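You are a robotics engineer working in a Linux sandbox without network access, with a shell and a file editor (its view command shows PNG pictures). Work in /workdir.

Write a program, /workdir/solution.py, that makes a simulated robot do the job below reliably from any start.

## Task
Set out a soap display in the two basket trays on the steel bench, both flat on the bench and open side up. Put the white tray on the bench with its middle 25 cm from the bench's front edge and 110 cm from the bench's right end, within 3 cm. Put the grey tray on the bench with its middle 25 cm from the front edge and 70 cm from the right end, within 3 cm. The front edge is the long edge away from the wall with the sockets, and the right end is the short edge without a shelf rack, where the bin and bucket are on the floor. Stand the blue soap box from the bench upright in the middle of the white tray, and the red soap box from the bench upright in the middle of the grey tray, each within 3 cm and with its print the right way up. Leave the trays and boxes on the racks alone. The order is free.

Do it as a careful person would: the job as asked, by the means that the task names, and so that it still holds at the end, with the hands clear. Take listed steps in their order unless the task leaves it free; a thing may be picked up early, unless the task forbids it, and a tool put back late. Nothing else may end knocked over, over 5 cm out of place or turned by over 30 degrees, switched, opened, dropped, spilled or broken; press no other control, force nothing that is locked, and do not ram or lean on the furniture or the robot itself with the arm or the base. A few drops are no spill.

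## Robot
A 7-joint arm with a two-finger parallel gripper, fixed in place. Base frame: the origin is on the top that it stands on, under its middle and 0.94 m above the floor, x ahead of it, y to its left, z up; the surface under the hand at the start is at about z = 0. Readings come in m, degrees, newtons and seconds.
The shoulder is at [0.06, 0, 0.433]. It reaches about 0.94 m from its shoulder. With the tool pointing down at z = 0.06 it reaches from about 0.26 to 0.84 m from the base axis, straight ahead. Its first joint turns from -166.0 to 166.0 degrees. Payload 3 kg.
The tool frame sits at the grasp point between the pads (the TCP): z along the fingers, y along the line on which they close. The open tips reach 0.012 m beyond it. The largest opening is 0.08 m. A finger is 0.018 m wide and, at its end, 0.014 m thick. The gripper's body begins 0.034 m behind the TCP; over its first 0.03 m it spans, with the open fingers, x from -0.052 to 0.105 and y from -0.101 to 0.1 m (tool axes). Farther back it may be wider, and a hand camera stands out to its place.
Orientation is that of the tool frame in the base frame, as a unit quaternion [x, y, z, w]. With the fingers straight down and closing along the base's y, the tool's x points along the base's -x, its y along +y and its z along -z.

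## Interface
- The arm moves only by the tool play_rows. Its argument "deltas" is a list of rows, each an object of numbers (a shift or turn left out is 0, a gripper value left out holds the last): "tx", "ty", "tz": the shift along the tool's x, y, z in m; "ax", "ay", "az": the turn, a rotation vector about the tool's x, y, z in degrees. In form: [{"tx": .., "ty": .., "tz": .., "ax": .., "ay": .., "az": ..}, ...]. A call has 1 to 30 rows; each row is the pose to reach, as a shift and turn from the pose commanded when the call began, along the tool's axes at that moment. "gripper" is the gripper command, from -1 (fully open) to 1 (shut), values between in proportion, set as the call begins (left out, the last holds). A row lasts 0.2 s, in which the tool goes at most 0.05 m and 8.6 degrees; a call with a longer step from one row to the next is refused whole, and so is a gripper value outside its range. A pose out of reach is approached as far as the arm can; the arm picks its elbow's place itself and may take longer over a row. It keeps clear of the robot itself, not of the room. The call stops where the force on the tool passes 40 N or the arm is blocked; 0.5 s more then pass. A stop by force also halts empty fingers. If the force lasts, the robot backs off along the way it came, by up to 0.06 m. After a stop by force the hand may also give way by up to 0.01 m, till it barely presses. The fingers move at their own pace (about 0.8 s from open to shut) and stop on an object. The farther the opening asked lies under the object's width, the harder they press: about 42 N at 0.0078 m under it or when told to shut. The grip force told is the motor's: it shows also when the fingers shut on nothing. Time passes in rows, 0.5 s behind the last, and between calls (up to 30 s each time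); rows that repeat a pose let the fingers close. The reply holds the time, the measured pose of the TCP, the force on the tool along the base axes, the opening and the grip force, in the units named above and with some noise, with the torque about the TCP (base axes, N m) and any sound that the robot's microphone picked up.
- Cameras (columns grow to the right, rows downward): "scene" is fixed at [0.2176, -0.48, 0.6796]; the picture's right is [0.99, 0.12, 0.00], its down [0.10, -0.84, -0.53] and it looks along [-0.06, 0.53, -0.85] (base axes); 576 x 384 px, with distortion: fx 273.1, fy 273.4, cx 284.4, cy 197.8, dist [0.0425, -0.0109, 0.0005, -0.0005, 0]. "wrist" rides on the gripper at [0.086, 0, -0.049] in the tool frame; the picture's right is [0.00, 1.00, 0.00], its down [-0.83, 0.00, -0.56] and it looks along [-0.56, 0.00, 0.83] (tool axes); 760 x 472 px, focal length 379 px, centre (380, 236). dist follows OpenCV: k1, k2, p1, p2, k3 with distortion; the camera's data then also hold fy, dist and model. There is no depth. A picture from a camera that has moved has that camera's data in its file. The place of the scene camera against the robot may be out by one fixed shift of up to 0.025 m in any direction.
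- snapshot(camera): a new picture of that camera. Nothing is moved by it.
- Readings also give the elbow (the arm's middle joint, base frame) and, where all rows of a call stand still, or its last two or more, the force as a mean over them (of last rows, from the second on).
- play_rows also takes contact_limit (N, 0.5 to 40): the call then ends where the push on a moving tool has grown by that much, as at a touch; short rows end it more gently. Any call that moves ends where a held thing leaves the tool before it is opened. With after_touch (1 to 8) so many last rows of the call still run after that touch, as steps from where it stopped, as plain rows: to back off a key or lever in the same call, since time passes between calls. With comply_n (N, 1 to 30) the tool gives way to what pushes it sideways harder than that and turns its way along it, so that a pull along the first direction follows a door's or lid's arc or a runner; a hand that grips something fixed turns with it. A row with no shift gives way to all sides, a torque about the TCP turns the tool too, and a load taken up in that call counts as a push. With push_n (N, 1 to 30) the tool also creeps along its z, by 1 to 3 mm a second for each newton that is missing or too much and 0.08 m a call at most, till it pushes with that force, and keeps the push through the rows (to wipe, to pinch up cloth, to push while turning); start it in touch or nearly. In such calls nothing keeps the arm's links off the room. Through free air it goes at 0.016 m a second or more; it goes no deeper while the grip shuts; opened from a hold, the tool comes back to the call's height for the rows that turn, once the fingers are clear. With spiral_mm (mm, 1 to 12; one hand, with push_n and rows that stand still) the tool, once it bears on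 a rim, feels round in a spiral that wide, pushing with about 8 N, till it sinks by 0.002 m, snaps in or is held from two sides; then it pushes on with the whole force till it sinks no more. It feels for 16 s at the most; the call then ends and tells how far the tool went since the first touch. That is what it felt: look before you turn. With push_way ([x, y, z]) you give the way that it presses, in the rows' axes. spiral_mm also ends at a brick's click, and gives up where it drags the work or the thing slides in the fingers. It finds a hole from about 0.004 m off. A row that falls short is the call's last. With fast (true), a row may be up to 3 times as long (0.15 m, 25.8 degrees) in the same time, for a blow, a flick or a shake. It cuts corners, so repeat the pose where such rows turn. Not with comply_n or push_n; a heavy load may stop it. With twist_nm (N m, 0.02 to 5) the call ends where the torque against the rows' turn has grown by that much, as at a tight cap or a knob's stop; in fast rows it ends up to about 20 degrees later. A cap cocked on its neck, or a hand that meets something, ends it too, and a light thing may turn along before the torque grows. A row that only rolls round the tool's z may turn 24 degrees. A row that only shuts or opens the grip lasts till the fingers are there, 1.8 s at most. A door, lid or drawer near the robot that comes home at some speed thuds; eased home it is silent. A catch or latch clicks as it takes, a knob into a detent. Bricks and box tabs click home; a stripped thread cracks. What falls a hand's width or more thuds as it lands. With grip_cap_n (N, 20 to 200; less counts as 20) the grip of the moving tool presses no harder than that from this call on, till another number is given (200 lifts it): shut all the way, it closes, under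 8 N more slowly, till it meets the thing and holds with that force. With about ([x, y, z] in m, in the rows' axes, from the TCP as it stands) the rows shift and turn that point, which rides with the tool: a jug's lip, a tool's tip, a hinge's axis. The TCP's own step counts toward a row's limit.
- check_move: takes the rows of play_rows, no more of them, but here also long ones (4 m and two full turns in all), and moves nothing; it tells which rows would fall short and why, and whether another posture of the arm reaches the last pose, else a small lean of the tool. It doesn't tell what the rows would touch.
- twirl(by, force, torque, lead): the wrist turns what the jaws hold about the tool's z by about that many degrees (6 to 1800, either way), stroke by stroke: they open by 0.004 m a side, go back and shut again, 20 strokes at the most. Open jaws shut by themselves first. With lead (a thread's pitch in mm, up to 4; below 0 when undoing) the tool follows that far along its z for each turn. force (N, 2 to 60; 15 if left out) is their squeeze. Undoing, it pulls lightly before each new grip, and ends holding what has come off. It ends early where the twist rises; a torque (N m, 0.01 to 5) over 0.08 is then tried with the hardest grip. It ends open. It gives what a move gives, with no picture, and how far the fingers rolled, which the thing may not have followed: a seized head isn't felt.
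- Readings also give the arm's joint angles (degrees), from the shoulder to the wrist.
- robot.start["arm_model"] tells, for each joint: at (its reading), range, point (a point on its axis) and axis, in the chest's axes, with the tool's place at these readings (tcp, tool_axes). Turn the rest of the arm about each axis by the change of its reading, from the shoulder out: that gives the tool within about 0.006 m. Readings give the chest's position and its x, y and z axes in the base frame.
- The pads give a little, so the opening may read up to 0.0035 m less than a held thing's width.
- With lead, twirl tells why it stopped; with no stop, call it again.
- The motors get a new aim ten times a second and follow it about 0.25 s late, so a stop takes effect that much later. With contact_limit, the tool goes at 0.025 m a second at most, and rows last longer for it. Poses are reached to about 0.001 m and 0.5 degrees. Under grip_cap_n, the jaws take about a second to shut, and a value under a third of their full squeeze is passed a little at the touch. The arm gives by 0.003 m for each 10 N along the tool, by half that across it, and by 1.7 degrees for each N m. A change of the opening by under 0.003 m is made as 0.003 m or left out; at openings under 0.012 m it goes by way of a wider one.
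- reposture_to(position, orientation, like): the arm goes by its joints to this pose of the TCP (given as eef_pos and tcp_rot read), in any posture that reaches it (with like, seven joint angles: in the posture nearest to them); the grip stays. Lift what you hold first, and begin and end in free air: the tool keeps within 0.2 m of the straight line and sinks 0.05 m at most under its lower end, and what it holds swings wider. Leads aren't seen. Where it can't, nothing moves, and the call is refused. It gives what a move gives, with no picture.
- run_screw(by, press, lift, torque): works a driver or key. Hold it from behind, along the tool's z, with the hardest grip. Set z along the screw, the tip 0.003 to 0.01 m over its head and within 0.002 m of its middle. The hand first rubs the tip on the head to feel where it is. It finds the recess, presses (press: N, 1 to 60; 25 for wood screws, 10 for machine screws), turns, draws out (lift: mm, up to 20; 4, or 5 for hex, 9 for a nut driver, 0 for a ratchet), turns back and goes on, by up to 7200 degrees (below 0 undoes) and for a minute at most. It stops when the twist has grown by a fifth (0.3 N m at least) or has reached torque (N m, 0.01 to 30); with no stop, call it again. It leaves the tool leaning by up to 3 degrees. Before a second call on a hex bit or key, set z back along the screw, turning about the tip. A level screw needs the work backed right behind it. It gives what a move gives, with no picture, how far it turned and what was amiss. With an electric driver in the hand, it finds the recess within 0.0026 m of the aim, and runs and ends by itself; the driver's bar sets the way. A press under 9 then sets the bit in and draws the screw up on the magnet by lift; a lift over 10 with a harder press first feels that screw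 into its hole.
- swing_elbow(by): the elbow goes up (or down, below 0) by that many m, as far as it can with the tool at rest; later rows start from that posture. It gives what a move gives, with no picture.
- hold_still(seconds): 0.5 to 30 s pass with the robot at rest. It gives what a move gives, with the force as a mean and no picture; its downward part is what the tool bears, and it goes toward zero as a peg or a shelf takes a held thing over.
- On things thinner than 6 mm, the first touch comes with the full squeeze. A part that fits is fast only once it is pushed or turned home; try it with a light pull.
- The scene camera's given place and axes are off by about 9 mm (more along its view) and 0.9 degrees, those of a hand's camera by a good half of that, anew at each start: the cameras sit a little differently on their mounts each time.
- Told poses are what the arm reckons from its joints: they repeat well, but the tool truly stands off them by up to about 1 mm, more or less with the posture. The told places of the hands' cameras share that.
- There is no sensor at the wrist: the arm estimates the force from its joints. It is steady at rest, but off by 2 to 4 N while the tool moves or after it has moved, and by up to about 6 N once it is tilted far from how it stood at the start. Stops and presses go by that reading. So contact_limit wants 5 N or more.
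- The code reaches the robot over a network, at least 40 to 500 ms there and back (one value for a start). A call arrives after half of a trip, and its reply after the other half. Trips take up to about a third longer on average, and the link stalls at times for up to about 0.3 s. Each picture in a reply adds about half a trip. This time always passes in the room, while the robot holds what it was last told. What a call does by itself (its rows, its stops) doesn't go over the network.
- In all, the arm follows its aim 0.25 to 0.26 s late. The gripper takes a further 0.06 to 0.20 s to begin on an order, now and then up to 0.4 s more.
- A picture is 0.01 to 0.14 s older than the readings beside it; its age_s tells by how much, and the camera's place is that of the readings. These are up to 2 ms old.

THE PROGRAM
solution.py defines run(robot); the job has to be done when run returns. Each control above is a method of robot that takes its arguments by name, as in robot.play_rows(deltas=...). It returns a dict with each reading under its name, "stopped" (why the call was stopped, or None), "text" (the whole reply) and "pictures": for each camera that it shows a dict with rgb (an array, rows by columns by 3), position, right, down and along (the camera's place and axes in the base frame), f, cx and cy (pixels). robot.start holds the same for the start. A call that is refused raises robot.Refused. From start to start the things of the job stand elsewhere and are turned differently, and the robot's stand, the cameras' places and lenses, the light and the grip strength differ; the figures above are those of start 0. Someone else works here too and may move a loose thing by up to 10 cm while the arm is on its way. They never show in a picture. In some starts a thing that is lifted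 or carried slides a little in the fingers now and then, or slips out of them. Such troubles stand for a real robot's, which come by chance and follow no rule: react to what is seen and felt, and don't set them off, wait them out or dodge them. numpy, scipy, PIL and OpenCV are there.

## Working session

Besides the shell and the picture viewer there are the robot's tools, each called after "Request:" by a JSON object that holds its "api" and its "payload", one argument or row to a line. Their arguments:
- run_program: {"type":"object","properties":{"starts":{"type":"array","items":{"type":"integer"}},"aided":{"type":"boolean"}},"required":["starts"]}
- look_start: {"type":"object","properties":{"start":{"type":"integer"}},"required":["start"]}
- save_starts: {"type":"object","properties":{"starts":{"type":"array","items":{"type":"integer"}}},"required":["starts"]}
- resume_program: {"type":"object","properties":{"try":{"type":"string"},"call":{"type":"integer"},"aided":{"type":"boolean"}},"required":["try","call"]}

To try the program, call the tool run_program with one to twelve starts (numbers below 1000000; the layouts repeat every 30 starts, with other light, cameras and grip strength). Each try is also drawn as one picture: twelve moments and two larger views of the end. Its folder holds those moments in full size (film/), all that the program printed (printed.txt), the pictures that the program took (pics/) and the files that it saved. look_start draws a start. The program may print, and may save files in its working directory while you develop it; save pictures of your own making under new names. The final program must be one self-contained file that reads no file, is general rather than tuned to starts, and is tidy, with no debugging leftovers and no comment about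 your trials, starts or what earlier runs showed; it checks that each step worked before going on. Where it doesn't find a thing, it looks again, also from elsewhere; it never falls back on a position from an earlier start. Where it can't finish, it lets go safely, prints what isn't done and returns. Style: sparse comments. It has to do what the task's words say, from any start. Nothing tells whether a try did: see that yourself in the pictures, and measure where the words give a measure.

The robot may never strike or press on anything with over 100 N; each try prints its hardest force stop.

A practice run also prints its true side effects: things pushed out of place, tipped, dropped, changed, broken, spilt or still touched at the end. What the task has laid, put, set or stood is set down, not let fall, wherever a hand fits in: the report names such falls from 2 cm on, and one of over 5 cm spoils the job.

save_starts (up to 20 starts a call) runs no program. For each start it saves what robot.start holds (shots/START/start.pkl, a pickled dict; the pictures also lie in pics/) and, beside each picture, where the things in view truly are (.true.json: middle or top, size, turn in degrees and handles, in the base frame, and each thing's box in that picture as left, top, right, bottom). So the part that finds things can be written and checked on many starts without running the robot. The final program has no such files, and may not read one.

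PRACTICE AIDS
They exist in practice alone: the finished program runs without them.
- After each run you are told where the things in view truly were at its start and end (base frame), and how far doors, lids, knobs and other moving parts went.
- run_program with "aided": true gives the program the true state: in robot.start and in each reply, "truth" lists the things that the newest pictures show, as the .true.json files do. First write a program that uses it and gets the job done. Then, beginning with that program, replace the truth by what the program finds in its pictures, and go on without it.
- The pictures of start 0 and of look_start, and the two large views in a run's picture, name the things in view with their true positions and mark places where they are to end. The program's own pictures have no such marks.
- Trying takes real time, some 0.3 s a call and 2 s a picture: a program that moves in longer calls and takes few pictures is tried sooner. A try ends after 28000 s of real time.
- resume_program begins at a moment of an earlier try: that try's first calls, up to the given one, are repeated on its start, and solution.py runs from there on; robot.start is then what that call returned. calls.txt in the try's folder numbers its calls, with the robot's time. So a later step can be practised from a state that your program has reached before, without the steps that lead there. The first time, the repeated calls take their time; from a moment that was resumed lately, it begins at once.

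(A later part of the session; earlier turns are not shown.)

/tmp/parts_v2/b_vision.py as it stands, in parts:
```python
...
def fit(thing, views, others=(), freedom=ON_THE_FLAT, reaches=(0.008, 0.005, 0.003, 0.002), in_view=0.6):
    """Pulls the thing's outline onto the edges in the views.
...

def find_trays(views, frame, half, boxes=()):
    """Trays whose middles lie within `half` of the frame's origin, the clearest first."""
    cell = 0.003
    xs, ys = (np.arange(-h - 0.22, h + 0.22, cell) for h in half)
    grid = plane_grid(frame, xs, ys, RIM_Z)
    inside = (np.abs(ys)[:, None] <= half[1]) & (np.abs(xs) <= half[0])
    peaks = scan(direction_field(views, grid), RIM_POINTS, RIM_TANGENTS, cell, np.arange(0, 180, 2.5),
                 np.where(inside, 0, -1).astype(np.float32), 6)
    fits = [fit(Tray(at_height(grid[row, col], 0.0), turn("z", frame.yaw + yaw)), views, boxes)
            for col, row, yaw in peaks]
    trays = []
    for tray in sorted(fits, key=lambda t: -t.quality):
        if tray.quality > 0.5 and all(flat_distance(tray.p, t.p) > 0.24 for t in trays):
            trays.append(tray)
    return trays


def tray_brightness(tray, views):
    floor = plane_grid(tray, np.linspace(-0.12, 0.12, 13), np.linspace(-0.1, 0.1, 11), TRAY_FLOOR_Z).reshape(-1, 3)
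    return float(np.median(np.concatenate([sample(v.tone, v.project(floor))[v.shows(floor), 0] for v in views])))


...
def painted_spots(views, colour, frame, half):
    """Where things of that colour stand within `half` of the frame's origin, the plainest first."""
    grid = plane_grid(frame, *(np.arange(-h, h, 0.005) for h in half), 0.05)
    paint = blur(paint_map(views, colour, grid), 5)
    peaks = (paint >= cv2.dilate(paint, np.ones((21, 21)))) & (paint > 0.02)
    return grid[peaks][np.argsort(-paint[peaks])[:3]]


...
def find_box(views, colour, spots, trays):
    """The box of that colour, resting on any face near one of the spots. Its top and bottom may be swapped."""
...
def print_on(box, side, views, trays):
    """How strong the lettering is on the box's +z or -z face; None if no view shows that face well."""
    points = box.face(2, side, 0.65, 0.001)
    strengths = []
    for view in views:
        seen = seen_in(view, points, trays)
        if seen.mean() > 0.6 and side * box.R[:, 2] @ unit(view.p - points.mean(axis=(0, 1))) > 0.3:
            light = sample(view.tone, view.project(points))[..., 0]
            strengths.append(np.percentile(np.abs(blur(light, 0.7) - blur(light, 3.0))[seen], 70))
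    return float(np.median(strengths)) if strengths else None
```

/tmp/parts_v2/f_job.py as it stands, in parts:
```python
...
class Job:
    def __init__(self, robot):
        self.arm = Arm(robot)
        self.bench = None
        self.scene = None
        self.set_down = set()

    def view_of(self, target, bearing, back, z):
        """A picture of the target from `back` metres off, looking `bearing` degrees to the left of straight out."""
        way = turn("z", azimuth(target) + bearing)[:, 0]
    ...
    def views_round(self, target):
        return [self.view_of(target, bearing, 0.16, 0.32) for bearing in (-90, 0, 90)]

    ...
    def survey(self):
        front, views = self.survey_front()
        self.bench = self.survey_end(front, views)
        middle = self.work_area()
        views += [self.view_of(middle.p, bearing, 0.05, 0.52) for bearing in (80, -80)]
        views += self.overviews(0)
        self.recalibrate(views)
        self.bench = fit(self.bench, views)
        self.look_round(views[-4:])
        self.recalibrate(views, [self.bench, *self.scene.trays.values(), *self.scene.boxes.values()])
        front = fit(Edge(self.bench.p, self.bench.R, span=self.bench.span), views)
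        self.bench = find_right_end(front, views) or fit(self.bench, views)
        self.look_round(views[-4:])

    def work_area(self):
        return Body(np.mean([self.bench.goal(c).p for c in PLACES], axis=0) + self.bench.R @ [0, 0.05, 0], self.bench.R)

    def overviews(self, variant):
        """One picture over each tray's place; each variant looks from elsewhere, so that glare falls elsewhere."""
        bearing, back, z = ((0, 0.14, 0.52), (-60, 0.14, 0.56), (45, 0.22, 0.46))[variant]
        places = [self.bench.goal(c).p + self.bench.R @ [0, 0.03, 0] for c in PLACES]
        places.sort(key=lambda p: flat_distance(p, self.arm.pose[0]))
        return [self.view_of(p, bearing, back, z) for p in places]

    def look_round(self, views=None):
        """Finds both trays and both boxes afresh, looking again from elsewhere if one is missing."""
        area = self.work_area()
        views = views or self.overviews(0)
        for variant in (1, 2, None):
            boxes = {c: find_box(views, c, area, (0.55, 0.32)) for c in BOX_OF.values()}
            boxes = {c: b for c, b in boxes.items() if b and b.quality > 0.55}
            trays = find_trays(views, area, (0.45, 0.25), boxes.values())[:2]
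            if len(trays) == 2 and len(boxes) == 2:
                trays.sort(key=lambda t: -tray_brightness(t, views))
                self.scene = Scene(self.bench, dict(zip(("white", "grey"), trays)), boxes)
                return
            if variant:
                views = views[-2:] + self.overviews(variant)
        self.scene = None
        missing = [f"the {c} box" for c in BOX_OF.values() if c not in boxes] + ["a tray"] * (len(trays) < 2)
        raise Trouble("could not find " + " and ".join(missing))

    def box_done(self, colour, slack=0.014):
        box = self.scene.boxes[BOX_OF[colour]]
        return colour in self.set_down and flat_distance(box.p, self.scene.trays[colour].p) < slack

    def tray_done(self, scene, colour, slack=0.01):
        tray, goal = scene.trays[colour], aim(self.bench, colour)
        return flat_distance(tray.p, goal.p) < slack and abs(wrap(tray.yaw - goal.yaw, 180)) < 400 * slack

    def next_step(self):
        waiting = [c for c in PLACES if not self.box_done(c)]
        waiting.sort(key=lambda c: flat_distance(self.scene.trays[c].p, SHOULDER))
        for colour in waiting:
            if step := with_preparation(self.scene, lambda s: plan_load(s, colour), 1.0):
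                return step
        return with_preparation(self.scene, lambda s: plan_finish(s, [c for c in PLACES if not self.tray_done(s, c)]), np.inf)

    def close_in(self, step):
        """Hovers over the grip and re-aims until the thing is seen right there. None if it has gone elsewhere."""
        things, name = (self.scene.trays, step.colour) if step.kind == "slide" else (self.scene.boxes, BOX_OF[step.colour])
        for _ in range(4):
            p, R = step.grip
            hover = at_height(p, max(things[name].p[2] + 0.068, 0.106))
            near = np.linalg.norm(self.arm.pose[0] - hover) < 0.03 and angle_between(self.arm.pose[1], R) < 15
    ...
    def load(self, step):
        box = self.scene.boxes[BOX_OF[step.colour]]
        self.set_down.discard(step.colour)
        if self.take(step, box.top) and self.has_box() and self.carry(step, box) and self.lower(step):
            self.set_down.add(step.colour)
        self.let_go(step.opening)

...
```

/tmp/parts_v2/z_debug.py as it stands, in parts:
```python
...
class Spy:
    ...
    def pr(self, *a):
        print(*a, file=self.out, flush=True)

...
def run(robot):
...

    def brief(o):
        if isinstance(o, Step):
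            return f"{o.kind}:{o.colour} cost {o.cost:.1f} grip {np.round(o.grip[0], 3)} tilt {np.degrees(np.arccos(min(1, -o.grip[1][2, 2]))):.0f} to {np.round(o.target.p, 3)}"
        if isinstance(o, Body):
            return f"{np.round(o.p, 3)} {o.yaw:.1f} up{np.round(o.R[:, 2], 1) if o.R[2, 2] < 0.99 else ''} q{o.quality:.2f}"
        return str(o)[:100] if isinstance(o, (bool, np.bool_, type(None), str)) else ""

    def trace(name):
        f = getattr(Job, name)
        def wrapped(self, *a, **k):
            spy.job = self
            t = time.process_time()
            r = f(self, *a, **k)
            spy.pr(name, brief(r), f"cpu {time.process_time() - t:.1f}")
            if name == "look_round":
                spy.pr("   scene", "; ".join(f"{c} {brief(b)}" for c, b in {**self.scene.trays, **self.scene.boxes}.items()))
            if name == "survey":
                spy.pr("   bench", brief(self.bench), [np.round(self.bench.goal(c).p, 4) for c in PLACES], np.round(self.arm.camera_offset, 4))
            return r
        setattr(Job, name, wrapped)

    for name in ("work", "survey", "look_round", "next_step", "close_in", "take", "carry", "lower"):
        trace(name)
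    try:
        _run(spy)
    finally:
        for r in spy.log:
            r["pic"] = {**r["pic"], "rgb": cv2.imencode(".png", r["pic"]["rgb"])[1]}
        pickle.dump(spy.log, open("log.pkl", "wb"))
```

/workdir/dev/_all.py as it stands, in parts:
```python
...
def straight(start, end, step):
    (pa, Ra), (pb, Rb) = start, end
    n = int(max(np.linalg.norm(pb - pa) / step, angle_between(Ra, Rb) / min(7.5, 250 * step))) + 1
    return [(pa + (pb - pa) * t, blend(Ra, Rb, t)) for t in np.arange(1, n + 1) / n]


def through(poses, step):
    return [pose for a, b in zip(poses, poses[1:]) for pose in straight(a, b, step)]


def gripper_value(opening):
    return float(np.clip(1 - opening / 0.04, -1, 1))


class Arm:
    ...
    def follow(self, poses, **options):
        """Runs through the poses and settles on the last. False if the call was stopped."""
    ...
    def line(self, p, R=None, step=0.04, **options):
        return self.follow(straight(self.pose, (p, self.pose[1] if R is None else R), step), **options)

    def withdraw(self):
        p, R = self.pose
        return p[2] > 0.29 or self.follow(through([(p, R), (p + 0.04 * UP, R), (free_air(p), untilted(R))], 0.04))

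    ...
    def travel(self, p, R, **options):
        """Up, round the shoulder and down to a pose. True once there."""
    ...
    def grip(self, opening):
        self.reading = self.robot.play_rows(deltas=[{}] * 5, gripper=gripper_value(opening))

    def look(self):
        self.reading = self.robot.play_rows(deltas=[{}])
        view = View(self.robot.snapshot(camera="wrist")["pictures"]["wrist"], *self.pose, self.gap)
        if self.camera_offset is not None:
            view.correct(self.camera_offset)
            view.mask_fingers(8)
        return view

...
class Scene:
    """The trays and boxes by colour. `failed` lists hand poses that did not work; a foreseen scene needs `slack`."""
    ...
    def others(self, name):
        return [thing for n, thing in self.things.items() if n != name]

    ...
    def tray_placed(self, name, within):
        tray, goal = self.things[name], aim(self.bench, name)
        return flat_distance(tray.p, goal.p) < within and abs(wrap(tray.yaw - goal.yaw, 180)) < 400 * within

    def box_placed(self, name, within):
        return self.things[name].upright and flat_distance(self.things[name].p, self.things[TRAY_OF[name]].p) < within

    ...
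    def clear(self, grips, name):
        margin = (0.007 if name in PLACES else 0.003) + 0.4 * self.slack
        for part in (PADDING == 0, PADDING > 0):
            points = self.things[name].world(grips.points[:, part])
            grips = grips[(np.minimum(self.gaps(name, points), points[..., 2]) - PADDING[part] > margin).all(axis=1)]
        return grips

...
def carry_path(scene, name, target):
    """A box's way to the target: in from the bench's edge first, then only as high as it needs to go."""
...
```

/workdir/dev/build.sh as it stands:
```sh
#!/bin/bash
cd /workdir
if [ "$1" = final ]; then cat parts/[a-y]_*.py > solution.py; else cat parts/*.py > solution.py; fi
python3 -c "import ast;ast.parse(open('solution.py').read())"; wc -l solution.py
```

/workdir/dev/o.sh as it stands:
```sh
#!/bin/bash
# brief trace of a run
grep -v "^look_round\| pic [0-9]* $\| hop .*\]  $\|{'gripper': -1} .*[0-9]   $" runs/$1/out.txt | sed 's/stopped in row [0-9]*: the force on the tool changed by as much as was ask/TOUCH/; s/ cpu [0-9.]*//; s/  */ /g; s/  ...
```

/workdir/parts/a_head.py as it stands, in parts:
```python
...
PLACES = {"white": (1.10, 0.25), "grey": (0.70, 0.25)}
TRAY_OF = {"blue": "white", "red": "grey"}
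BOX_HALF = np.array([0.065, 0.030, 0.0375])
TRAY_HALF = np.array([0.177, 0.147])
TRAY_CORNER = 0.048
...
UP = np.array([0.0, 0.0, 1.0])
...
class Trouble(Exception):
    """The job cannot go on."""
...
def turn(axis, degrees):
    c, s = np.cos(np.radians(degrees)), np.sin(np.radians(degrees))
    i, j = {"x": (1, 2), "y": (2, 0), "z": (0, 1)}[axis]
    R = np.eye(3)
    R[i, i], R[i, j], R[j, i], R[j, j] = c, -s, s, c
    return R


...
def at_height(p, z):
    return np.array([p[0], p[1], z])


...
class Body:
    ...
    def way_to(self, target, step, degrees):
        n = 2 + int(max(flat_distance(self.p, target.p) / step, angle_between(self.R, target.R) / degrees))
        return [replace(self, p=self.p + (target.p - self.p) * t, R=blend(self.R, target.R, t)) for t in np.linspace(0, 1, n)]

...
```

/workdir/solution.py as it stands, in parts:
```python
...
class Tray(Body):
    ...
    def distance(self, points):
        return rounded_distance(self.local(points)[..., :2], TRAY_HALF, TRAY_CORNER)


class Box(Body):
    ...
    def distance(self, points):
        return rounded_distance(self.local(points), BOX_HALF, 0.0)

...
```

```bash
cd /workdir && python3 - <<'E'
s=open('parts/f_job.py').read()
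a=s.index('    def look_round')
s=s[:a]
s=s.replace('''        self.set_down = set()
''','''        self.set_down = set()
        self.failed = []
        self.doubted = np.zeros(3)
''')
s=s.replace("*self.scene.trays.values(), *self.scene.boxes.values()]","*self.scene.things.values()]")
s+='''    def look_round(self, views=None):
        """Finds both trays and both boxes afresh, looking again from elsewhere if one is missing."""
        area, self.scene = self.work_area(), None
        views = views or self.overviews(0)
        for variant in (1, 2, None):
            trays = find_trays(views, area, (0.45, 0.25))[:2]
            boxes = {n: find_box(views, n, painted_spots(views, n, area, (0.6, 0.32)), trays) for n in TRAY_OF}
            boxes = {n: box for n, box in boxes.items() if box and box.quality > (0.56 if variant else 0.42)}
            if len(trays) == 2 and len(boxes) == 2:
                break
            if variant is None:
                missing = [f"the {n} box" for n in TRAY_OF if n not in boxes] + ["a tray"] * (len(trays) < 2)
                raise Trouble("could not find " + " and ".join(missing))
            views = views[-2:] + self.overviews(variant)
        trays = sorted((fit(t, views, boxes.values()) for t in trays), key=lambda t: -tray_brightness(t, views))
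        boxes = {n: self.with_its_top(box, views, trays) for n, box in boxes.items()}
        self.scene = Scene(self.bench, {"white": trays[0], "grey": trays[1], **boxes}, self.failed)

    def with_its_top(self, box, views, trays):
        """Tells a box's printed top from its plain bottom, from close by where that is in doubt."""
        if abs(box.R[2, 1]) > 0.7 or (box.upright and print_on(box, 1, views, trays) > PRINTED):
            return box
        views = self.views_round(at_height(box.p, 0))
        top, bottom = (print_on(box, side, views, trays) for side in (1, -1))
        if top and bottom:
            right = top > bottom
        else:
            right = top > PRINTED if top else bottom < PRINTED
        return box if right else replace(box, R=box.R @ turn("x", 180))

    def close_in(self, step):
        """Hovers by the grip and takes a close look. False if the thing is no longer there."""
        thing = step.path[0]
        p, R = step.grip.on(thing)
        back = max(step.grip.depth + 0.031, (p[2] - 0.106) / R[2, 2])
        if not self.arm.travel(p - back * R[:, 2], R, gripper=gripper_value(step.grip.opening)):
            self.failed.append((p, R))
            return False
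        seen = fit(thing, [self.arm.look()], self.scene.others(step.name), in_view=0.06 if step.name in PLACES else 0.5)
        if seen.quality > 0.55 and np.linalg.norm(step.grip.on(seen)[0] - p) < 0.01:
            self.scene.things[step.name] = seen
            return True
        found_there_again = np.linalg.norm(self.doubted - thing.p) < 0.006
        self.doubted = thing.p
        return found_there_again

    def holding(self, step):
        width = 0.006 if step.name in PLACES else 2 * np.abs(step.grip.R[:, 1]) @ BOX_HALF
        return max(0.001, width - 0.006) < self.arm.gap < width + (0.01 if step.name in PLACES else 0.003)

    def take(self, step):
        """Feels its way to the grip and shuts the fingers. Gives the grip as it turned out, or None."""
        thing = self.scene.things[step.name]
        p, R = step.grip.on(thing)
        stages = [self.arm.pose] + [(p - d * R[:, 2], R) for d in (step.grip.depth + 0.018, step.grip.depth + 0.007, 0)]
        self.arm.follow([pose for a, b, pace in zip(stages, stages[1:], (0.005, 0.002, 0.005))
                         for pose in straight(a, b, pace)], contact_limit=8)
        short = float((p - self.arm.pose[0]) @ R[:, 2])
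        if short < max(0.005, step.grip.depth - 0.008):
            self.arm.grip(0.0)
            if self.holding(step):
                return replace(step.grip, p=step.grip.p - short * step.grip.R[:, 2])
        self.failed.append((p, R))
        return None

    def let_go(self, opening):
        self.arm.grip(opening)
        p, R = self.arm.pose
        self.arm.line(p - 0.065 * R[:, 2], step=0.015)

    def carry(self, step, poses):
        return (self.arm.follow(through([self.arm.pose] + poses, 0.02)) and self.holding(step)
                and np.linalg.norm(self.arm.pose[0] - poses[-1][0]) < 0.015)

    def lower(self, step, p, R):
        """Lowers the box till it bears. False if it was lost, or met something well above where it should stand."""
        for limit in (6, 9):
            near = at_height(p, min(p[2] + 0.025, self.arm.pose[0][2])), R
            self.arm.follow(straight(self.arm.pose, near, 0.005) + straight(near, (p - 0.012 * UP, R), 0.003), contact_limit=limit)
            if not self.holding(step) or self.arm.pose[0][2] < p[2] + 0.005:
                break
        return self.holding(step) and self.arm.pose[0][2] < p[2] + 0.035

    def move_box(self, step):
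        path = carry_path(self.scene, step.name, step.path[-1]) or step.path
        self.set_down.discard(step.name)
        if grip := self.take(step):
            poses = [grip.on(place) for place in path]
            if self.carry(step, poses[1:-1]) and self.lower(step, *poses[-1]):
                self.set_down.add(step.name)
            elif self.holding(step):
                self.failed.append(poses[-1])
                reached = np.argmin([np.linalg.norm(p - self.arm.pose[0]) for p, _ in poses[1:-1]])
                if self.carry(step, poses[reached + 1:0:-1]):
                    self.lower(step, *poses[0])
                elif self.holding(step):
                    self.put_down()

    def put_down(self):
        self.arm.line(at_height(self.arm.pose[0], 0.03), step=0.004, contact_limit=8)

    def slide(self, step):
        if grip := self.take(step):
            path = self.scene.things[step.name].way_to(step.path[-1], 0.008, 1.5)
            if not self.arm.follow([grip.on(place) for place in path], contact_limit=20):
                self.failed.append(self.arm.pose)

    def waiting(self, within=0.014):
        return [n for n in TRAY_OF if n not in self.set_down or not self.scene.box_placed(n, within)]

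    def work(self):
        self.survey()
        for _ in range(50):
            if not self.waiting() and all(self.scene.tray_placed(n, 0.01) for n in PLACES):
                return
            step = next_step(self.scene, self.waiting())
            if step is None and not self.failed:
                raise Trouble("no safe move is left")
            if step is None:
                self.failed.clear()
            elif self.close_in(step):
                (self.slide if step.name in PLACES else self.move_box)(step)
                self.let_go(step.grip.opening)
            self.look_round()

    def stand_clear(self):
        """Sets down whatever is still held and takes the hand away."""
        if self.arm.reading["gripper_force"] > 10:
            if self.arm.gap > 0.03:
                self.put_down()
            self.let_go(min(0.08, self.arm.gap + 0.03))
        self.arm.withdraw()

    def left_undone(self):
        if self.scene is None:
            return ["the display is not set out, or could not be checked"]
        return ([f"the {n} tray is not in its place" for n in PLACES if not self.scene.tray_placed(n, 0.02)]
                + [f"the {n} box has not been stood in the middle of the {TRAY_OF[n]} tray" for n in self.waiting(0.026)])


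def run(robot):
    job = Job(robot)
    try:
        job.work()
    except (Trouble, robot.Refused) as reason:
        print("Stopped:", reason)
    job.stand_clear()
    left = job.left_undone()
    print("Not done: " + "; ".join(left) if left else "Done: both trays are in place, each with its box upright in the middle.")
'''
open('parts/f_job.py','w').write(s)

s=open('parts/b_vision.py').read()
s=s.replace('''face; None if no view shows that face well."""''','''face; 0 if no view shows that face well."""''')
s=s.replace("points.mean(axis=(0, 1))) > 0.3:","points.mean(axis=(0, 1))) > 0.4:")
s=s.replace("return float(np.median(strengths)) if strengths else None","return float(max(strengths, default=0.0))")
s=s.replace("def find_trays(views, frame, half, boxes=()):","def find_trays(views, frame, half):")
s=s.replace('''turn("z", frame.yaw + yaw)), views, boxes)
            for col, row, yaw in peaks]''','''turn("z", frame.yaw + yaw)), views) for col, row, yaw in peaks]''')
open('parts/b_vision.py','w').write(s)
s=open('parts/a_head.py').read()
s=s.replace('''TRAY_HALF = np''','''PRINTED = 0.033  # the contrast from which a face counts as lettered
TRAY_HALF = np''',1)
open('parts/a_head.py','w').write(s)

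s=open('parts/z_debug.py').read()
a=s.index('    def brief(o)'); b=s.index('        if isinstance(o, Body)')
s=s[:a]+'''    def brief(o):
        if isinstance(o, Step):
            p, R = o.grip.on(o.path[0])
            return (f"{o.name} cost {o.cost:.1f} grip {np.round(p, 3)} tilt {np.degrees(np.arccos(min(1, -R[2, 2]))):.0f} d{o.grip.depth} o{o.grip.opening} "
                    f"to {brief(o.path[-1])}" + (f" h{o.path[3].bottom:.2f}" if o.name in TRAY_OF else ""))
        if isinstance(o, Grips):
            return "ok"
'''+s[b:]
s=s.replace("{**self.scene.trays, **self.scene.boxes}.items()","self.scene.things.items()")
s=s.replace('''            r = f(self, *a, **k)
''','''            if name == "close_in":
                spy.pr("STEP", brief(a[0]))
            r = f(self, *a, **k)
''')
s=s.replace('''            if name == "survey":''','''            if name == "close_in":
                spy.pr("   seen", brief(self.scene.things[a[0].name]))
            if name == "survey":''')
s=s.replace('"look_round", "next_step", ','"look_round", ')
open('parts/z_debug.py','w').write(s)
E
dev/build.sh; grep -n "gripper_force" runs/010_start0/out.txt | head -2; python3 - <<'E'
import pickle
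L=pickle.load(open('/workdir/runs/010_start0/log.pkl','rb'))
print([(r['reading']['finger_gap'],r['reading']['gripper_force']) for r in L])
E
```

```text
1396 solution.py
[(0.08, 0.0), (0.08, 0.1), (0.08, 0.0), (0.08, 0.0), (0.08, 0.1), (0.08, 0.2), (0.08, 0.0), (0.08, 0.1), (0.08, 0.2), (0.08, 0.1), (0.08, 0.0), (0.08, 0.0), (0.08, 0.0), (0.08, 0.1), (0.08, 0.1), (0.0589, 42.1), (0.0798, 0.1), (0.0798, 0.1), (0.0397, 0.0), (0.08, 0.0), (0.08, 0.0), (0.08, 0.1), (0.0586, 42.2), (0.0798, 0.1), (0.0798, 0.1), (0.0397, 0.0), (0.08, 0.0), (0.08, 0.0), (0.04, 0.1), (0.0795, 0.1), (0.0795, 0.0)]
```

Request:
{"api": "run_program", "payload": {
  "starts": [13,14,17],
  "aided": true
}}

```text
start 13: the program ran to its end; ended at 244 s after 119 calls; force stops 0; side effects: none; picture: runs/013_start13/film.png
truly, at the start (base frame, m): basket tray middle [0.423, 0.209, 0.038], turned 10.0 degrees; basket tray middle [0.899, 0.165, 0.038], turned -10.0 degrees; soap box middle [0.449, -0.088, 0.038], turned 0.0 degrees; tray top [0.423, 0.209, 0.003], turned 10.0 degrees; soap box middle [0.763, -0.057, 0.038], turned 0.0 degrees; grey tray top [0.899, 0.165, 0.003], turned -10.0 degrees
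truly, at the end (base frame, m): basket tray middle [0.42, 0.123, 0.038], turned 0.0 degrees; stocking bench top top [0.677, 0.323, 0.0], turned 0.0 degrees; basket tray middle [0.822, 0.124, 0.038], turned 0.0 degrees; soap box middle [0.421, 0.123, 0.041], turned 1.0 degrees; tray top [0.42, 0.123, 0.003], turned 0.0 degrees; soap box middle [0.821, 0.125, 0.041], turned 0.0 degrees; grey tray top [0.822, 0.124, 0.003], turned 0.0 degrees
truly, parts that move: top drawer unit drawer slides from 0 (shut) to 465 (open) mm: 0 at the start, 0 to 0 on the way, 0 at the end; price checker switch turns from 8 (shut) to -8 (open) degrees: 8 at the start, 8 to 8 on the way, 8 at the end; second drawer unit drawer slides from 0 (shut) to 465 (open) mm: 0 at the start, 0 to 0 on the way, 0 at the end
Done: both trays are in place, each with its box upright in the middle.

start 14: the program ran to its end; ended at 277 s after 120 calls; force stops 0; side effects: none; picture: runs/013_start14/film.png
truly, at the start (base frame, m): basket tray middle [0.344, 0.125, 0.038], turned 10.0 degrees; stocking bench top top [0.677, 0.223, 0.0], turned 0.0 degrees; basket tray middle [0.879, 0.177, 0.038], turned -10.0 degrees; soap box middle [0.545, -0.132, 0.038], turned 0.0 degrees; tray top [0.344, 0.125, 0.003], turned 10.0 degrees; soap box middle [0.812, -0.195, 0.038], turned 0.0 degrees; grey tray top [0.879, 0.177, 0.003], turned -10.0 degrees; price checker middle [0.535, 0.495, 0.095], turned 0.0 degrees; price checker switch middle [0.672, 0.445, 0.06], turned to 8.0 degrees (shut 8.0, open -8.0); kitchen scale middle [0.175, 0.545, 0.009], turned 0.0 degrees
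truly, at the end (base frame, m): basket tray middle [0.422, 0.024, 0.038], turned 1.0 degrees; stocking bench top top [0.677, 0.223, 0.0], turned 0.0 degrees; basket tray middle [0.821, 0.023, 0.038], turned 0.0 degrees; soap box middle [0.424, 0.023, 0.041], turned 1.0 degrees; tray top [0.422, 0.024, 0.003], turned 1.0 degrees; soap box middle [0.821, 0.026, 0.041], turned 0.0 degrees; grey tray top [0.821, 0.023, 0.003], turned 0.0 degrees
truly, parts that move: price checker switch turns from 8 (shut) to -8 (open) degrees: 8 at the start, 8 to 8 on the way, 8 at the end; top drawer unit drawer slides from 0 (shut) to 465 (open) mm: 0 at the start, 0 to 0 on the way, 0 at the end; second drawer unit drawer slides from 0 (shut) to 465 (open) mm: 0 at the start, 0 to 0 on the way, 0 at the end; print key slides from 0 (shut) to 3 (open) mm: -0 at the start, -0 to -0 on the way, -0 at the end; printer switch turns from 8 (shut) to -8 (open) degrees: 8 at the start, 8 to 8 on the way, 8 at the end; printer lid turns from 0 (shut) to 100 (open) degrees: -0 at the start, -0 to -0 on the way, -0 at the end
Done: both trays are in place, each with its box upright in the middle.

start 17: the program ran to its end; ended at 236 s after 120 calls; force stops 0; side effects: none; picture: runs/013_start17/film.png
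truly, at the start (base frame, m): basket tray middle [0.781, 0.444, 0.038], turned -125.0 degrees; basket tray middle [0.452, 0.129, 0.038], turned -145.0 degrees; soap box middle [0.558, 0.572, 0.038], turned -135.0 degrees; tray top [0.781, 0.444, 0.003], turned -125.0 degrees; soap box middle [0.274, 0.493, 0.038], turned -135.0 degrees; grey tray top [0.452, 0.129, 0.003], turned -145.0 degrees; print key middle [0.667, -0.073, 0.081], slid to -0.0 (shut 0.0, open 0.003); printer switch middle [0.621, -0.119, 0.08], turned to 8.0 degrees (shut 8.0, open -8.0); price checker switch middle [0.794, 0.094, 0.06], turned to 8.0 degrees (shut 8.0, open -8.0); label printer middle [0.666, -0.115, 0.038], turned -135.0 degrees
truly, at the end (base frame, m): basket tray middle [0.668, 0.559, 0.038], turned -137.0 degrees; stocking bench top top [0.634, 0.248, 0.0], turned -135.0 degrees; basket tray middle [0.385, 0.28, 0.038], turned -136.0 degrees; soap box middle [0.667, 0.558, 0.041], turned -137.0 degrees; soap box middle [0.386, 0.279, 0.041], turned -136.0 degrees
truly, parts that move: print key slides from 0 (shut) to 3 (open) mm: -0 at the start, -0 to -0 on the way, -0 at the end; printer switch turns from 8 (shut) to -8 (open) degrees: 8 at the start, 8 to 8 on the way, 8 at the end; price checker switch turns from 8 (shut) to -8 (open) degrees: 8 at the start, 8 to 8 on the way, 8 at the end; printer lid turns from 0 (shut) to 100 (open) degrees: -0 at the start, -0 to -0 on the way, -0 at the end
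Done: both trays are in place, each with its box upright in the middle.
```

```bash
cd /workdir && ls runs/013_start14 && dev/o.sh 013_start14 | grep -v "^  *#.*hop\| pic " | tail -52 | cut -c1-175
```

```text
calls.txt
film
film.png
log.pkl
out.txt
pics
printed.txt
solution.py
 #56 118.7 17 {'contact_limit': 8} [0.8123, 0.0438, 0.0545] [-0.6, -1.6, 3.1] 0.0399 j3 2 
 #57 121.1 5 {'gripper': 1.0} [0.8127, 0.0439, 0.0546] [-1.1, -2.2, 6.7] 0.0072 j3 3 
take ok
 #58 124.3 11 {'contact_limit': 20} [0.7669, 0.0361, 0.0544] [-2.2, -2.1, 2.7] 0.0072 j3 3 [('bask', (0.811, 0.177, 0.038), -1.0, 0)]
 #59 126.5 5 {'gripper': 0.0} [0.7668, 0.036, 0.0542] [-3.0, -0.8, 0.1] 0.0403 j3 3 [('bask', (0.811, 0.178, 0.038), -1.0, 0)]
 #60 128.6 6 [0.7674, 0.0369, 0.1195] [-1.0, -0.8, -0.7] 0.0403 j3 4 
 #61 130.8 7 [0.7388, 0.0355, 0.2998] [-0.7, 0.5, 0.5] 0.0403 j3 5 
 #62 133.2 5 {'gripper': -1.0} [0.7389, 0.0355, 0.2996] [-0.6, 0.5, 0.4] 0.0802 j3 5 
 scene white [0.344 0.125 0. ] 10.1 q0.98; grey [0.81 0.181 0. ] -0.9 q0.87; blue [0.345 0.125 0.039] 10.2 q0.73; red [ 0.811 -0.193 0.039] 0.1 q0.88
STEP red cost 0.3 grip [ 0.811 -0.193 0.058] tilt 0 d0.018 o0.08 to [0.81 0.181 0.041] -0.9 q0.88 h0.10
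 #70 152.9 9 {'gripper': -1.0} [0.8114, -0.1926, 0.1074] [-2.4, 0.1, 1.1] 0.0802 j3 -1 
close_in True
 seen [ 0.812 -0.194 0.039] 0.4 q0.79
 #73 158.5 16 {'contact_limit': 8} [0.8113, -0.1942, 0.0582] [-2.8, 0.2, 3.2] 0.0802 j3 -1 
 #74 160.7 5 {'gripper': 1.0} [0.8114, -0.1942, 0.0584] [-3.0, 0.5, 3.6] 0.0593 j3 -1 
take ok
 #75 167.6 30 [0.8109, 0.1531, 0.1517] [-0.6, -1.6, -1.6] 0.0593 j3 0 [('soap', (0.812, 0.152, 0.131), -1.0, 1)]
 #76 169.0 3 [0.8094, 0.1822, 0.1537] [-1.6, -0.9, -1.8] 0.0593 j3 0 [('soap', (0.81, 0.181, 0.133), -1.0, 1)]
carry True
 #77 174.9 28 {'contact_limit': 6} [0.8102, 0.1811, 0.0616] [-2.4, 0.2, 0.2] 0.0593 j3 1 TOUCH [('soap', (0.811, 0.18, 0.041), -1.0, 0)]
lower True
 #78 177.2 5 {'gripper': -1.0} [0.8102, 0.1811, 0.0615] [-1.9, 0.2, 0.9] 0.0802 j3 1 
 #79 179.2 6 [0.8103, 0.1811, 0.1264] [-2.1, 0.9, 1.9] 0.0802 j3 1 
 #80 181.7 8 [0.7199, 0.1592, 0.3] [-2.6, -1.3, 1.6] 0.0802 j3 1 
 scene white [0.344 0.125 0. ] 10.1 q0.99; grey [0.81 0.181 0. ] -0.9 q0.88; blue [0.345 0.125 0.039] 10.3 q0.72; red [0.811 0.181 0.039] -0.8 q0.90
STEP white cost 2.9 grip [ 0.369 -0.014 0.054] tilt 0 d0.009 o0.04 to [0.422 0.022 0. ] 0.1 q0.99
 #88 197.6 8 {'gripper': 0.0} [0.3687, -0.015, 0.106] [-2.4, 0.6, 0.6] 0.0399 j3 11 
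close_in True
 seen [0.342 0.124 0. ] 10.0 q1.00
 #91 203.4 17 {'contact_limit': 8} [0.3665, -0.0152, 0.054] [-2.4, -2.4, 1.3] 0.0399 j3 11 
 #92 205.7 5 {'gripper': 1.0} [0.3662, -0.0152, 0.054] [-1.1, -3.3, 1.4] 0.0068 j3 11 [('soap', (0.345, 0.125, 0.041), 10.0, 0)]
take ok
 #93 212.4 19 {'contact_limit': 20} [0.4235, -0.1177, 0.0555] [-1.8, 0.8, 0.7] 0.0072 j3 9 [('bask', (0.422, 0.024, 0.039), 1.0, 0), ('soap', (0.424, 0.024, 0.041), 2.0, 0)]
 #94 215.4 5 {'gripper': 0.0} [0.4237, -0.1189, 0.055] [0.0, -0.1, 1.3] 0.0403 j3 8 [('bask', (0.422, 0.024, 0.038), 1.0, 0), ('soap', (0.424, 0.023, 0.041), 1.0, 0)]
 #95 217.4 6 [0.4227, -0.1174, 0.1203] [-0.9, -0.7, 2.0] 0.0403 j3 23 
 #96 219.7 6 [0.4227, -0.1171, 0.2997] [-2.0, -0.3, 1.9] 0.0403 j3 50 
 #97 221.9 5 {'gripper': -1.0} [0.4227, -0.1173, 0.2998] [-2.2, -0.2, 1.7] 0.0802 j3 50 
 scene white [0.422 0.024 0. ] 1.3 q0.99; grey [0.809 0.181 0. ] -0.9 q0.88; blue [0.424 0.023 0.039] 1.3 q0.98; red [0.811 0.181 0.039] -0.8 q0.90
STEP grey cost 1.5 grip [0.807 0.04 0.054] tilt 0 d0.009 o0.04 to [0.822 0.023 0. ] 0.1 q0.88
 #105 241.1 8 {'gripper': 0.0} [0.8073, 0.0402, 0.1063] [-2.2, -1.6, 0.5] 0.0399 j3 4 
close_in True
 seen [0.813 0.18 0. ] -0.8 q1.00
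 #108 246.9 17 {'contact_limit': 8} [0.8105, 0.0389, 0.0532] [0.1, -0.6, 1.7] 0.0399 j3 4 
 #109 249.2 5 {'gripper': 1.0} [0.8106, 0.0388, 0.0533] [-0.1, -2.0, 1.7] 0.0072 j3 4 [('bask', (0.811, 0.18, 0.038), -1.0, 0), ('soap', (0.811, 0.184, 0.041), -1.0, 0)]
take ok
 #110 256.6 22 {'contact_limit': 20} [0.8219, -0.118, 0.0562] [-2.9, 0.4, -2.3] 0.0072 j3 4 [('bask', (0.821, 0.024, 0.039), 0.0, 1), ('soap', (0.821, 0.027, 0.042), 0.0, 1)]
 #111 258.9 5 {'gripper': 0.0} [0.8219, -0.1179, 0.0557] [-1.5, 0.4, -0.5] 0.0403 j3 4 [('bask', (0.821, 0.023, 0.038), 0.0, 0), ('soap', (0.821, 0.026, 0.041), 0.0, 0)]
 #112 260.9 6 [0.8224, -0.1171, 0.121] [-0.5, -1.9, 2.1] 0.0403 j3 5 
 #113 263.4 8 [0.7321, -0.1028, 0.2996] [-3.1, -0.6, 1.2] 0.0403 j3 6 
 #114 265.7 5 {'gripper': -1.0} [0.7322, -0.1029, 0.2997] [-2.6, -0.9, 1.3] 0.0802 j3 6 
 scene white [0.422 0.024 0. ] 1.3 q0.99; grey [0.819 0.025 0. ] -0.0 q0.85; blue [0.424 0.024 0.039] 1.3 q0.98; red [0.82 0.027 0.039] -0.7 q0.93
work None
```

```bash
cd /workdir && cat > dev/drop.py <<'E'


_carry, _dropped = Job.carry, []


def _dropping(self, step, poses):
    rng = np.random.default_rng()
    if _dropped or not step.path[0].upright or step.path[3].bottom < 0.09 or (len(self.waiting()) == 2 and rng.random() < 0.5):
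        return _carry(self, step, poses)
    _dropped.append(1)
    tray = self.scene.things[TRAY_OF[step.name]]
    dense = through([self.arm.pose] + poses, 0.004)
    want = rng.uniform(-0.03, 0.02)
    k = int(np.argmin([abs(tray.distance(p) - want) for p, _ in dense]))
    self.arm.follow(dense[4:k:5] + [dense[k]])
    self.arm.follow([dense[min(k + 5, len(dense) - 1)]], gripper=-1)
    self.arm.robot.pr("DROPPED", step.name, round(want, 3))
    return False


Job.carry = _dropping
E
dev/build.sh && cat dev/drop.py >> solution.py
cat > dev/s.sh <<'E'
#!/bin/bash
# steps only
for r in "$@"; do echo "== $r"; grep "^STEP\|DROPPED\|False\|take None\|REFUSED\|seen\|stopped\|thud" runs/$r/out.txt | grep -v "as much as was ask" | sed 's/ cpu [0-9.]*//; s/  */ /g; s/ up q/ q/g; s/\[ /[/g' | awk '/^STEP/{if(l)print l; l=$0; next} /^ seen/{l=l" | "$NF; next} {l=l" | "substr($0,1,110)} END{print l}' | sed 's/^STEP //; s/ q[0-9.]* h/ h/'; done
E
chmod +x dev/s.sh
```

```text
1396 solution.py
```

Request:
{"api": "run_program", "payload": {
  "starts": [15,18,19,7],
  "aided": true
}}

```text
start 15: the program ran to its end; ended at 437 s after 223 calls; force stops 0; side effects: none; picture: runs/014_start15/film.png
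truly, at the start (base frame, m): basket tray middle [0.363, 0.173, 0.038], turned 10.0 degrees; stocking bench top top [0.677, 0.223, 0.0], turned 0.0 degrees; basket tray middle [0.892, 0.13, 0.038], turned -10.0 degrees; soap box middle [0.534, -0.104, 0.038], turned 0.0 degrees; tray top [0.363, 0.173, 0.003], turned 10.0 degrees; soap box middle [0.784, -0.158, 0.038], turned 0.0 degrees; grey tray top [0.892, 0.13, 0.003], turned -10.0 degrees; price checker middle [0.535, 0.495, 0.095], turned 0.0 degrees; kitchen scale middle [0.175, 0.545, 0.009], turned 0.0 degrees; price checker switch middle [0.672, 0.445, 0.06], turned to 8.0 degrees (shut 8.0, open -8.0); sponge middle [0.01, 0.44, 0.016]
truly, at the end (base frame, m): basket tray middle [0.42, 0.024, 0.038], turned 1.0 degrees; stocking bench top top [0.677, 0.223, 0.0], turned 0.0 degrees; basket tray middle [0.821, 0.024, 0.038], turned 0.0 degrees; soap box middle [0.422, 0.023, 0.041], turned 1.0 degrees; tray top [0.42, 0.024, 0.003], turned 1.0 degrees; soap box middle [0.819, 0.027, 0.041], turned 0.0 degrees; grey tray top [0.821, 0.024, 0.003], turned 0.0 degrees
truly, parts that move: price checker switch turns from 8 (shut) to -8 (open) degrees: 8 at the start, 8 to 8 on the way, 8 at the end; top drawer unit drawer slides from 0 (shut) to 465 (open) mm: 0 at the start, 0 to 0 on the way, 0 at the end; second drawer unit drawer slides from 0 (shut) to 465 (open) mm: 0 at the start, 0 to 0 on the way, 0 at the end; printer lid turns from 0 (shut) to 100 (open) degrees: -0 at the start, -0 to -0 on the way, -0 at the end; print key slides from 0 (shut) to 3 (open) mm: -0 at the start, -0 to -0 on the way, -0 at the end; printer switch turns from 8 (shut) to -8 (open) degrees: 8 at the start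, 8 to 8 on the way, 8 at the end
Done: both trays are in place, each with its box upright in the middle.

start 18: the program ran to its end; ended at 455 s after 223 calls; force stops 0; side effects: none; picture: runs/014_start18/film.png
truly, at the start (base frame, m): basket tray middle [0.39, -0.092, 0.038], turned -35.0 degrees; stocking bench top top [0.707, -0.25, 0.0], turned -45.0 degrees; basket tray middle [0.769, -0.437, 0.038], turned -55.0 degrees; soap box middle [0.333, -0.357, 0.038], turned -45.0 degrees; tray top [0.39, -0.092, 0.003], turned -35.0 degrees; soap box middle [0.434, -0.566, 0.038], turned -45.0 degrees; grey tray top [0.769, -0.437, 0.003], turned -55.0 degrees; kitchen scale tare button middle [0.558, 0.233, 0.019], slid to -0.0 (shut 0.0, open 0.002); price checker middle [0.799, 0.043, 0.095], turned -45.0 degrees; kitchen scale middle [0.58, 0.333, 0.009], turned -45.0 degrees; price checker switch middle [0.86, -0.09, 0.06], turned to 8.0 degrees (shut 8.0, open -8.0); sponge middle [0.389, 0.375, 0.016]
truly, at the end (base frame, m): basket tray middle [0.383, -0.209, 0.038], turned -44.0 degrees; stocking bench top top [0.707, -0.25, 0.0], turned -45.0 degrees; basket tray middle [0.666, -0.49, 0.038], turned -44.0 degrees; soap box middle [0.383, -0.208, 0.041], turned 136.0 degrees; soap box middle [0.666, -0.487, 0.041], turned -44.0 degrees; grey tray top [0.666, -0.49, 0.003], turned -44.0 degrees
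truly, parts that move: kitchen scale tare button slides from 0 (shut) to 2 (open) mm: -0 at the start, -0 to -0 on the way, -0 at the end; price checker switch turns from 8 (shut) to -8 (open) degrees: 8 at the start, 8 to 8 on the way, 8 at the end; top drawer unit drawer slides from 0 (shut) to 465 (open) mm: 0 at the start, 0 to 0 on the way, 0 at the end; second drawer unit drawer slides from 0 (shut) to 465 (open) mm: 0 at the start, 0 to 0 on the way, 0 at the end; print key slides from 0 (shut) to 3 (open) mm: -0 at the start, -0 to -0 on the way, -0 at the end; printer switch turns from 8 (shut) to -8 (open) degrees: 8 at the start, 8 to 8 on the way, 8 at the end
Done: both trays are in place, each with its box upright in the middle.

start 19: the program ran to its end; ended at 572 s after 273 calls; force stops 0; side effects: none; picture: runs/014_start19/film.png
truly, at the start (base frame, m): basket tray middle [0.365, 0.074, 0.038], turned 10.0 degrees; stocking bench top top [0.627, 0.173, 0.0], turned 0.0 degrees; basket tray middle [0.857, 0.124, 0.038], turned -10.0 degrees; soap box middle [0.491, -0.156, 0.038], turned 0.0 degrees; tray top [0.365, 0.074, 0.003], turned 10.0 degrees; soap box middle [0.661, -0.209, 0.038], turned 0.0 degrees; grey tray top [0.857, 0.124, 0.003], turned -10.0 degrees; price checker switch middle [0.622, 0.395, 0.06], turned to 8.0 degrees (shut 8.0, open -8.0); price checker middle [0.485, 0.445, 0.095], turned 0.0 degrees
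truly, at the end (base frame, m): basket tray middle [0.369, -0.025, 0.038], turned 1.0 degrees; stocking bench top top [0.627, 0.173, 0.0], turned 0.0 degrees; basket tray middle [0.772, -0.024, 0.038], turned 0.0 degrees; soap box middle [0.369, -0.021, 0.041], turned -38.0 degrees; soap box middle [0.769, -0.02, 0.041], turned 0.0 degrees
truly, parts that move: price checker switch turns from 8 (shut) to -8 (open) degrees: 8 at the start, 8 to 8 on the way, 8 at the end; top drawer unit drawer slides from 0 (shut) to 465 (open) mm: 0 at the start, 0 to 0 on the way, 0 at the end; second drawer unit drawer slides from 0 (shut) to 465 (open) mm: 0 at the start, 0 to 0 on the way, 0 at the end; kitchen scale tare button slides from 0 (shut) to 2 (open) mm: -0 at the start, -0 to -0 on the way, -0 at the end; print key slides from 0 (shut) to 3 (open) mm: -0 at the start, -0 to -0 on the way, -0 at the end; printer switch turns from 8 (shut) to -8 (open) degrees: 8 at the start, 8 to 8 on the way, 8 at the end; printer lid turns from 0 (shut) to 100 (open) degrees: -0 at the start, -0 to -0 on the way, -0 at the end
Done: both trays are in place, each with its box upright in the middle.

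start 7: the program ran to its end; ended at 533 s after 291 calls; force stops 0; side effects: none; picture: runs/014_start7/film.png
truly, at the start (base frame, m): basket tray middle [0.871, -0.292, 0.038], turned -170.0 degrees; stocking bench top top [0.623, -0.323, 0.0], turned 180.0 degrees; basket tray middle [0.409, -0.208, 0.038], turned 170.0 degrees; soap box middle [0.778, 0.102, 0.038], turned 180.0 degrees; tray top [0.871, -0.292, 0.003], turned -170.0 degrees; soap box middle [0.533, 0.069, 0.038], turned 180.0 degrees; grey tray top [0.409, -0.208, 0.003], turned 170.0 degrees; printer switch middle [0.355, -0.573, 0.08], turned to 8.0 degrees (shut 8.0, open -8.0); label printer middle [0.39, -0.603, 0.038], turned 180.0 degrees; printer lid middle [0.39, -0.673, 0.082], turned to -0.0 degrees (shut 0.0, open 100.0); price checker switch middle [0.628, -0.545, 0.06], turned to 8.0 degrees (shut 8.0, open -8.0); microfibre cloth middle [-0.031, -0.276, 0.018], its own corners [[0.088, -0.312, 0.004], [-0.059, -0.37, 0.003], [-0.102, -0.21, 0.003], [-0.008, -0.223, 0.032]], 33% lying open
truly, at the end (base frame, m): basket tray middle [0.871, -0.126, 0.038], turned 178.0 degrees; stocking bench top top [0.623, -0.323, 0.0], turned 180.0 degrees; basket tray middle [0.47, -0.124, 0.038], turned 179.0 degrees; soap box middle [0.87, -0.128, 0.041], turned 178.0 degrees; tray top [0.871, -0.126, 0.003], turned 178.0 degrees; soap box middle [0.469, -0.127, 0.041], turned 179.0 degrees; grey tray top [0.47, -0.124, 0.003], turned 179.0 degrees
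truly, parts that move: printer switch turns from 8 (shut) to -8 (open) degrees: 8 at the start, 8 to 8 on the way, 8 at the end; printer lid turns from 0 (shut) to 100 (open) degrees: -0 at the start, -0 to -0 on the way, -0 at the end; price checker switch turns from 8 (shut) to -8 (open) degrees: 8 at the start, 8 to 8 on the way, 8 at the end; print key slides from 0 (shut) to 3 (open) mm: -0 at the start, -0 to -0 on the way, -0 at the end; top drawer unit drawer slides from 0 (shut) to 465 (open) mm: 0 at the start, 0 to 0 on the way, 0 at the end
Done: both trays are in place, each with its box upright in the middle.
```

```bash
cd /workdir && dev/s.sh 014_start{15,18,19,7} | grep -v "^white\|^grey" | cut -c1-200
```

```text
== 014_start15
blue cost 0.0 grip [0.534 -0.104 0.05 ] tilt 0 d0.026 o0.08 to [0.365 0.172 0.04 ] 10.1 h0.10 | q1.00
red cost 0.0 grip [0.783 -0.156 0.05 ] tilt 0 d0.026 o0.08 to [0.798 0.138 0.04 ] -0.8 h0.10 | q1.00 | DROPPED red 0.015 | carry False
red cost 8.0 grip [0.74 -0.063 0.04 ] tilt 36 d0.026 o0.08 to [0.79 -0.064 0.068] 88.8 up[1. -0. 0.] h0.02 | q0.87
red cost 3.1 grip [0.79 -0.067 0.106] tilt 0 d0.026 o0.08 to [0.672 -0.037 0.068] 150.1 up[0.5 0.9 0. ] h0.02 | q0.99
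red cost 5.0 grip [0.681 -0.02 0.113] tilt 45 d0.026 o0.08 to [0.672 -0.036 0.04 ] 60.8 h0.02 | q1.00
red cost 0.0 grip [0.672 -0.034 0.05 ] tilt 0 d0.026 o0.08 to [0.793 0.2 0.04 ] -0.2 h0.10 | q1.00
== 014_start18
blue cost 0.0 grip [0.332 -0.356 0.05 ] tilt 0 d0.026 o0.08 to [0.389 -0.093 0.041] 145.0 h0.10 | q0.96 | DROPPED blue 0.0 | carry False
blue cost 6.4 grip [0.366 -0.166 0.044] tilt 0 d0.018 o0.08 to [0.32 -0.346 0.033] 135.0 up[0.7 0.7 0. ] h0.10 | q0.66
blue cost 7.2 grip [0.352 -0.378 0.043] tilt 45 d0.026 o0.08 to [0.319 -0.345 0.068] -165.3 up[-0.3 1. 0. ] h0.02 | q1.00
blue cost 2.7 grip [0.319 -0.343 0.106] tilt 0 d0.026 o0.08 to [0.32 -0.346 0.068] 135.0 up[0.7 0.7 0. ] h0.02 | q1.00
blue cost 5.0 grip [0.332 -0.332 0.113] tilt 45 d0.026 o0.08 to [0.318 -0.346 0.04 ] 44.6 h0.02 | q1.00
blue cost 0.0 grip [0.317 -0.343 0.05 ] tilt 0 d0.026 o0.08 to [0.389 -0.093 0.04 ] -35.3 h0.10 | q0.99
red cost 0.0 grip [0.432 -0.565 0.05 ] tilt 0 d0.026 o0.08 to [0.706 -0.41 0.04 ] 133.8 h0.10 | q1.00
== 014_start19
blue cost 0.0 grip [0.49 -0.154 0.05 ] tilt 0 d0.026 o0.08 to [0.364 0.075 0.04 ] 10.1 h0.10 | close_in False | q0.88
blue cost 0.0 grip [0.42 -0.142 0.05 ] tilt 0 d0.026 o0.08 to [0.364 0.075 0.04 ] 10.0 h0.10 | q0.71 | DROPPED blue -0.026 | carry False
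blue cost 4.2 grip [0.386 0.02 0.036] tilt 0 d0.026 o0.08 to [0.362 0.065 0.033] 30.1 up[0.5 -0.9 0. ] h0.02 | q1.00
blue cost 7.2 grip [0.401 0.09 0.043] tilt 45 d0.026 o0.08 to [0.361 0.067 0.068] -89.9 up[1. 0. 0.] h0.02 | q0.96
blue cost 6.5 grip [0.379 0.067 0.113] tilt 45 d0.026 o0.08 to [0.36 0.067 0.04 ] -134.5 h0.02 | q0.79
blue cost 6.0 grip [0.395 0.104 0.055] tilt 36 d0.026 o0.08 to [0.36 0.068 0.068] 0.4 up[-0. 1. -0.] h0.02 | q1.00
blue cost 5.7 grip [0.362 0.061 0.113] tilt 45 d0.026 o0.08 to [0.362 0.042 0.04 ] 150.7 h0.02 | q1.00
red cost 0.0 grip [0.659 -0.206 0.05 ] tilt 0 d0.026 o0.08 to [0.796 0.129 0.041] -0.9 h0.10 | q0.63
== 014_start7
red cost 0.0 grip [0.534 0.067 0.05 ] tilt 0 d0.026 o0.08 to [0.408 -0.211 0.04 ] -9.9 h0.10 | q1.00 | DROPPED red -0.022 | carry False
red cost 7.9 grip [0.425 -0.133 0.06 ] tilt 0 d0.002 o0.08 to [0.408 -0.211 0.033] -180.0 up[-0. 1. 0.] h0.02 | q0.58
red cost 7.0 grip [0.453 -0.213 0.043] tilt 45 d0.026 o0.08 to [0.406 -0.213 0.068] -134.6 up[0.7 -0.7 0. ] h0.02 | q0.98
red cost 2.9 grip [0.433 -0.189 0.106] tilt 0 d0.026 o0.08 to [0.426 -0.163 0.068] 150.0 up[0.5 0.9 0. ] h0.02 | q0.66
red cost 5.3 grip [0.413 -0.186 0.119] tilt 45 d0.018 o0.08 to [0.426 -0.164 0.041] -120.2 h0.02 | q0.89
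red cost 0.0 grip [0.428 -0.164 0.05 ] tilt 0 d0.026 o0.08 to [0.436 -0.184 0.04 ] -0.9 h0.02 | q0.72
blue cost 0.8 grip [0.779 0.101 0.05 ] tilt 6 d0.026 o0.08 to [0.811 -0.233 0.04 ] 0.4 h0.10 | q0.99
```

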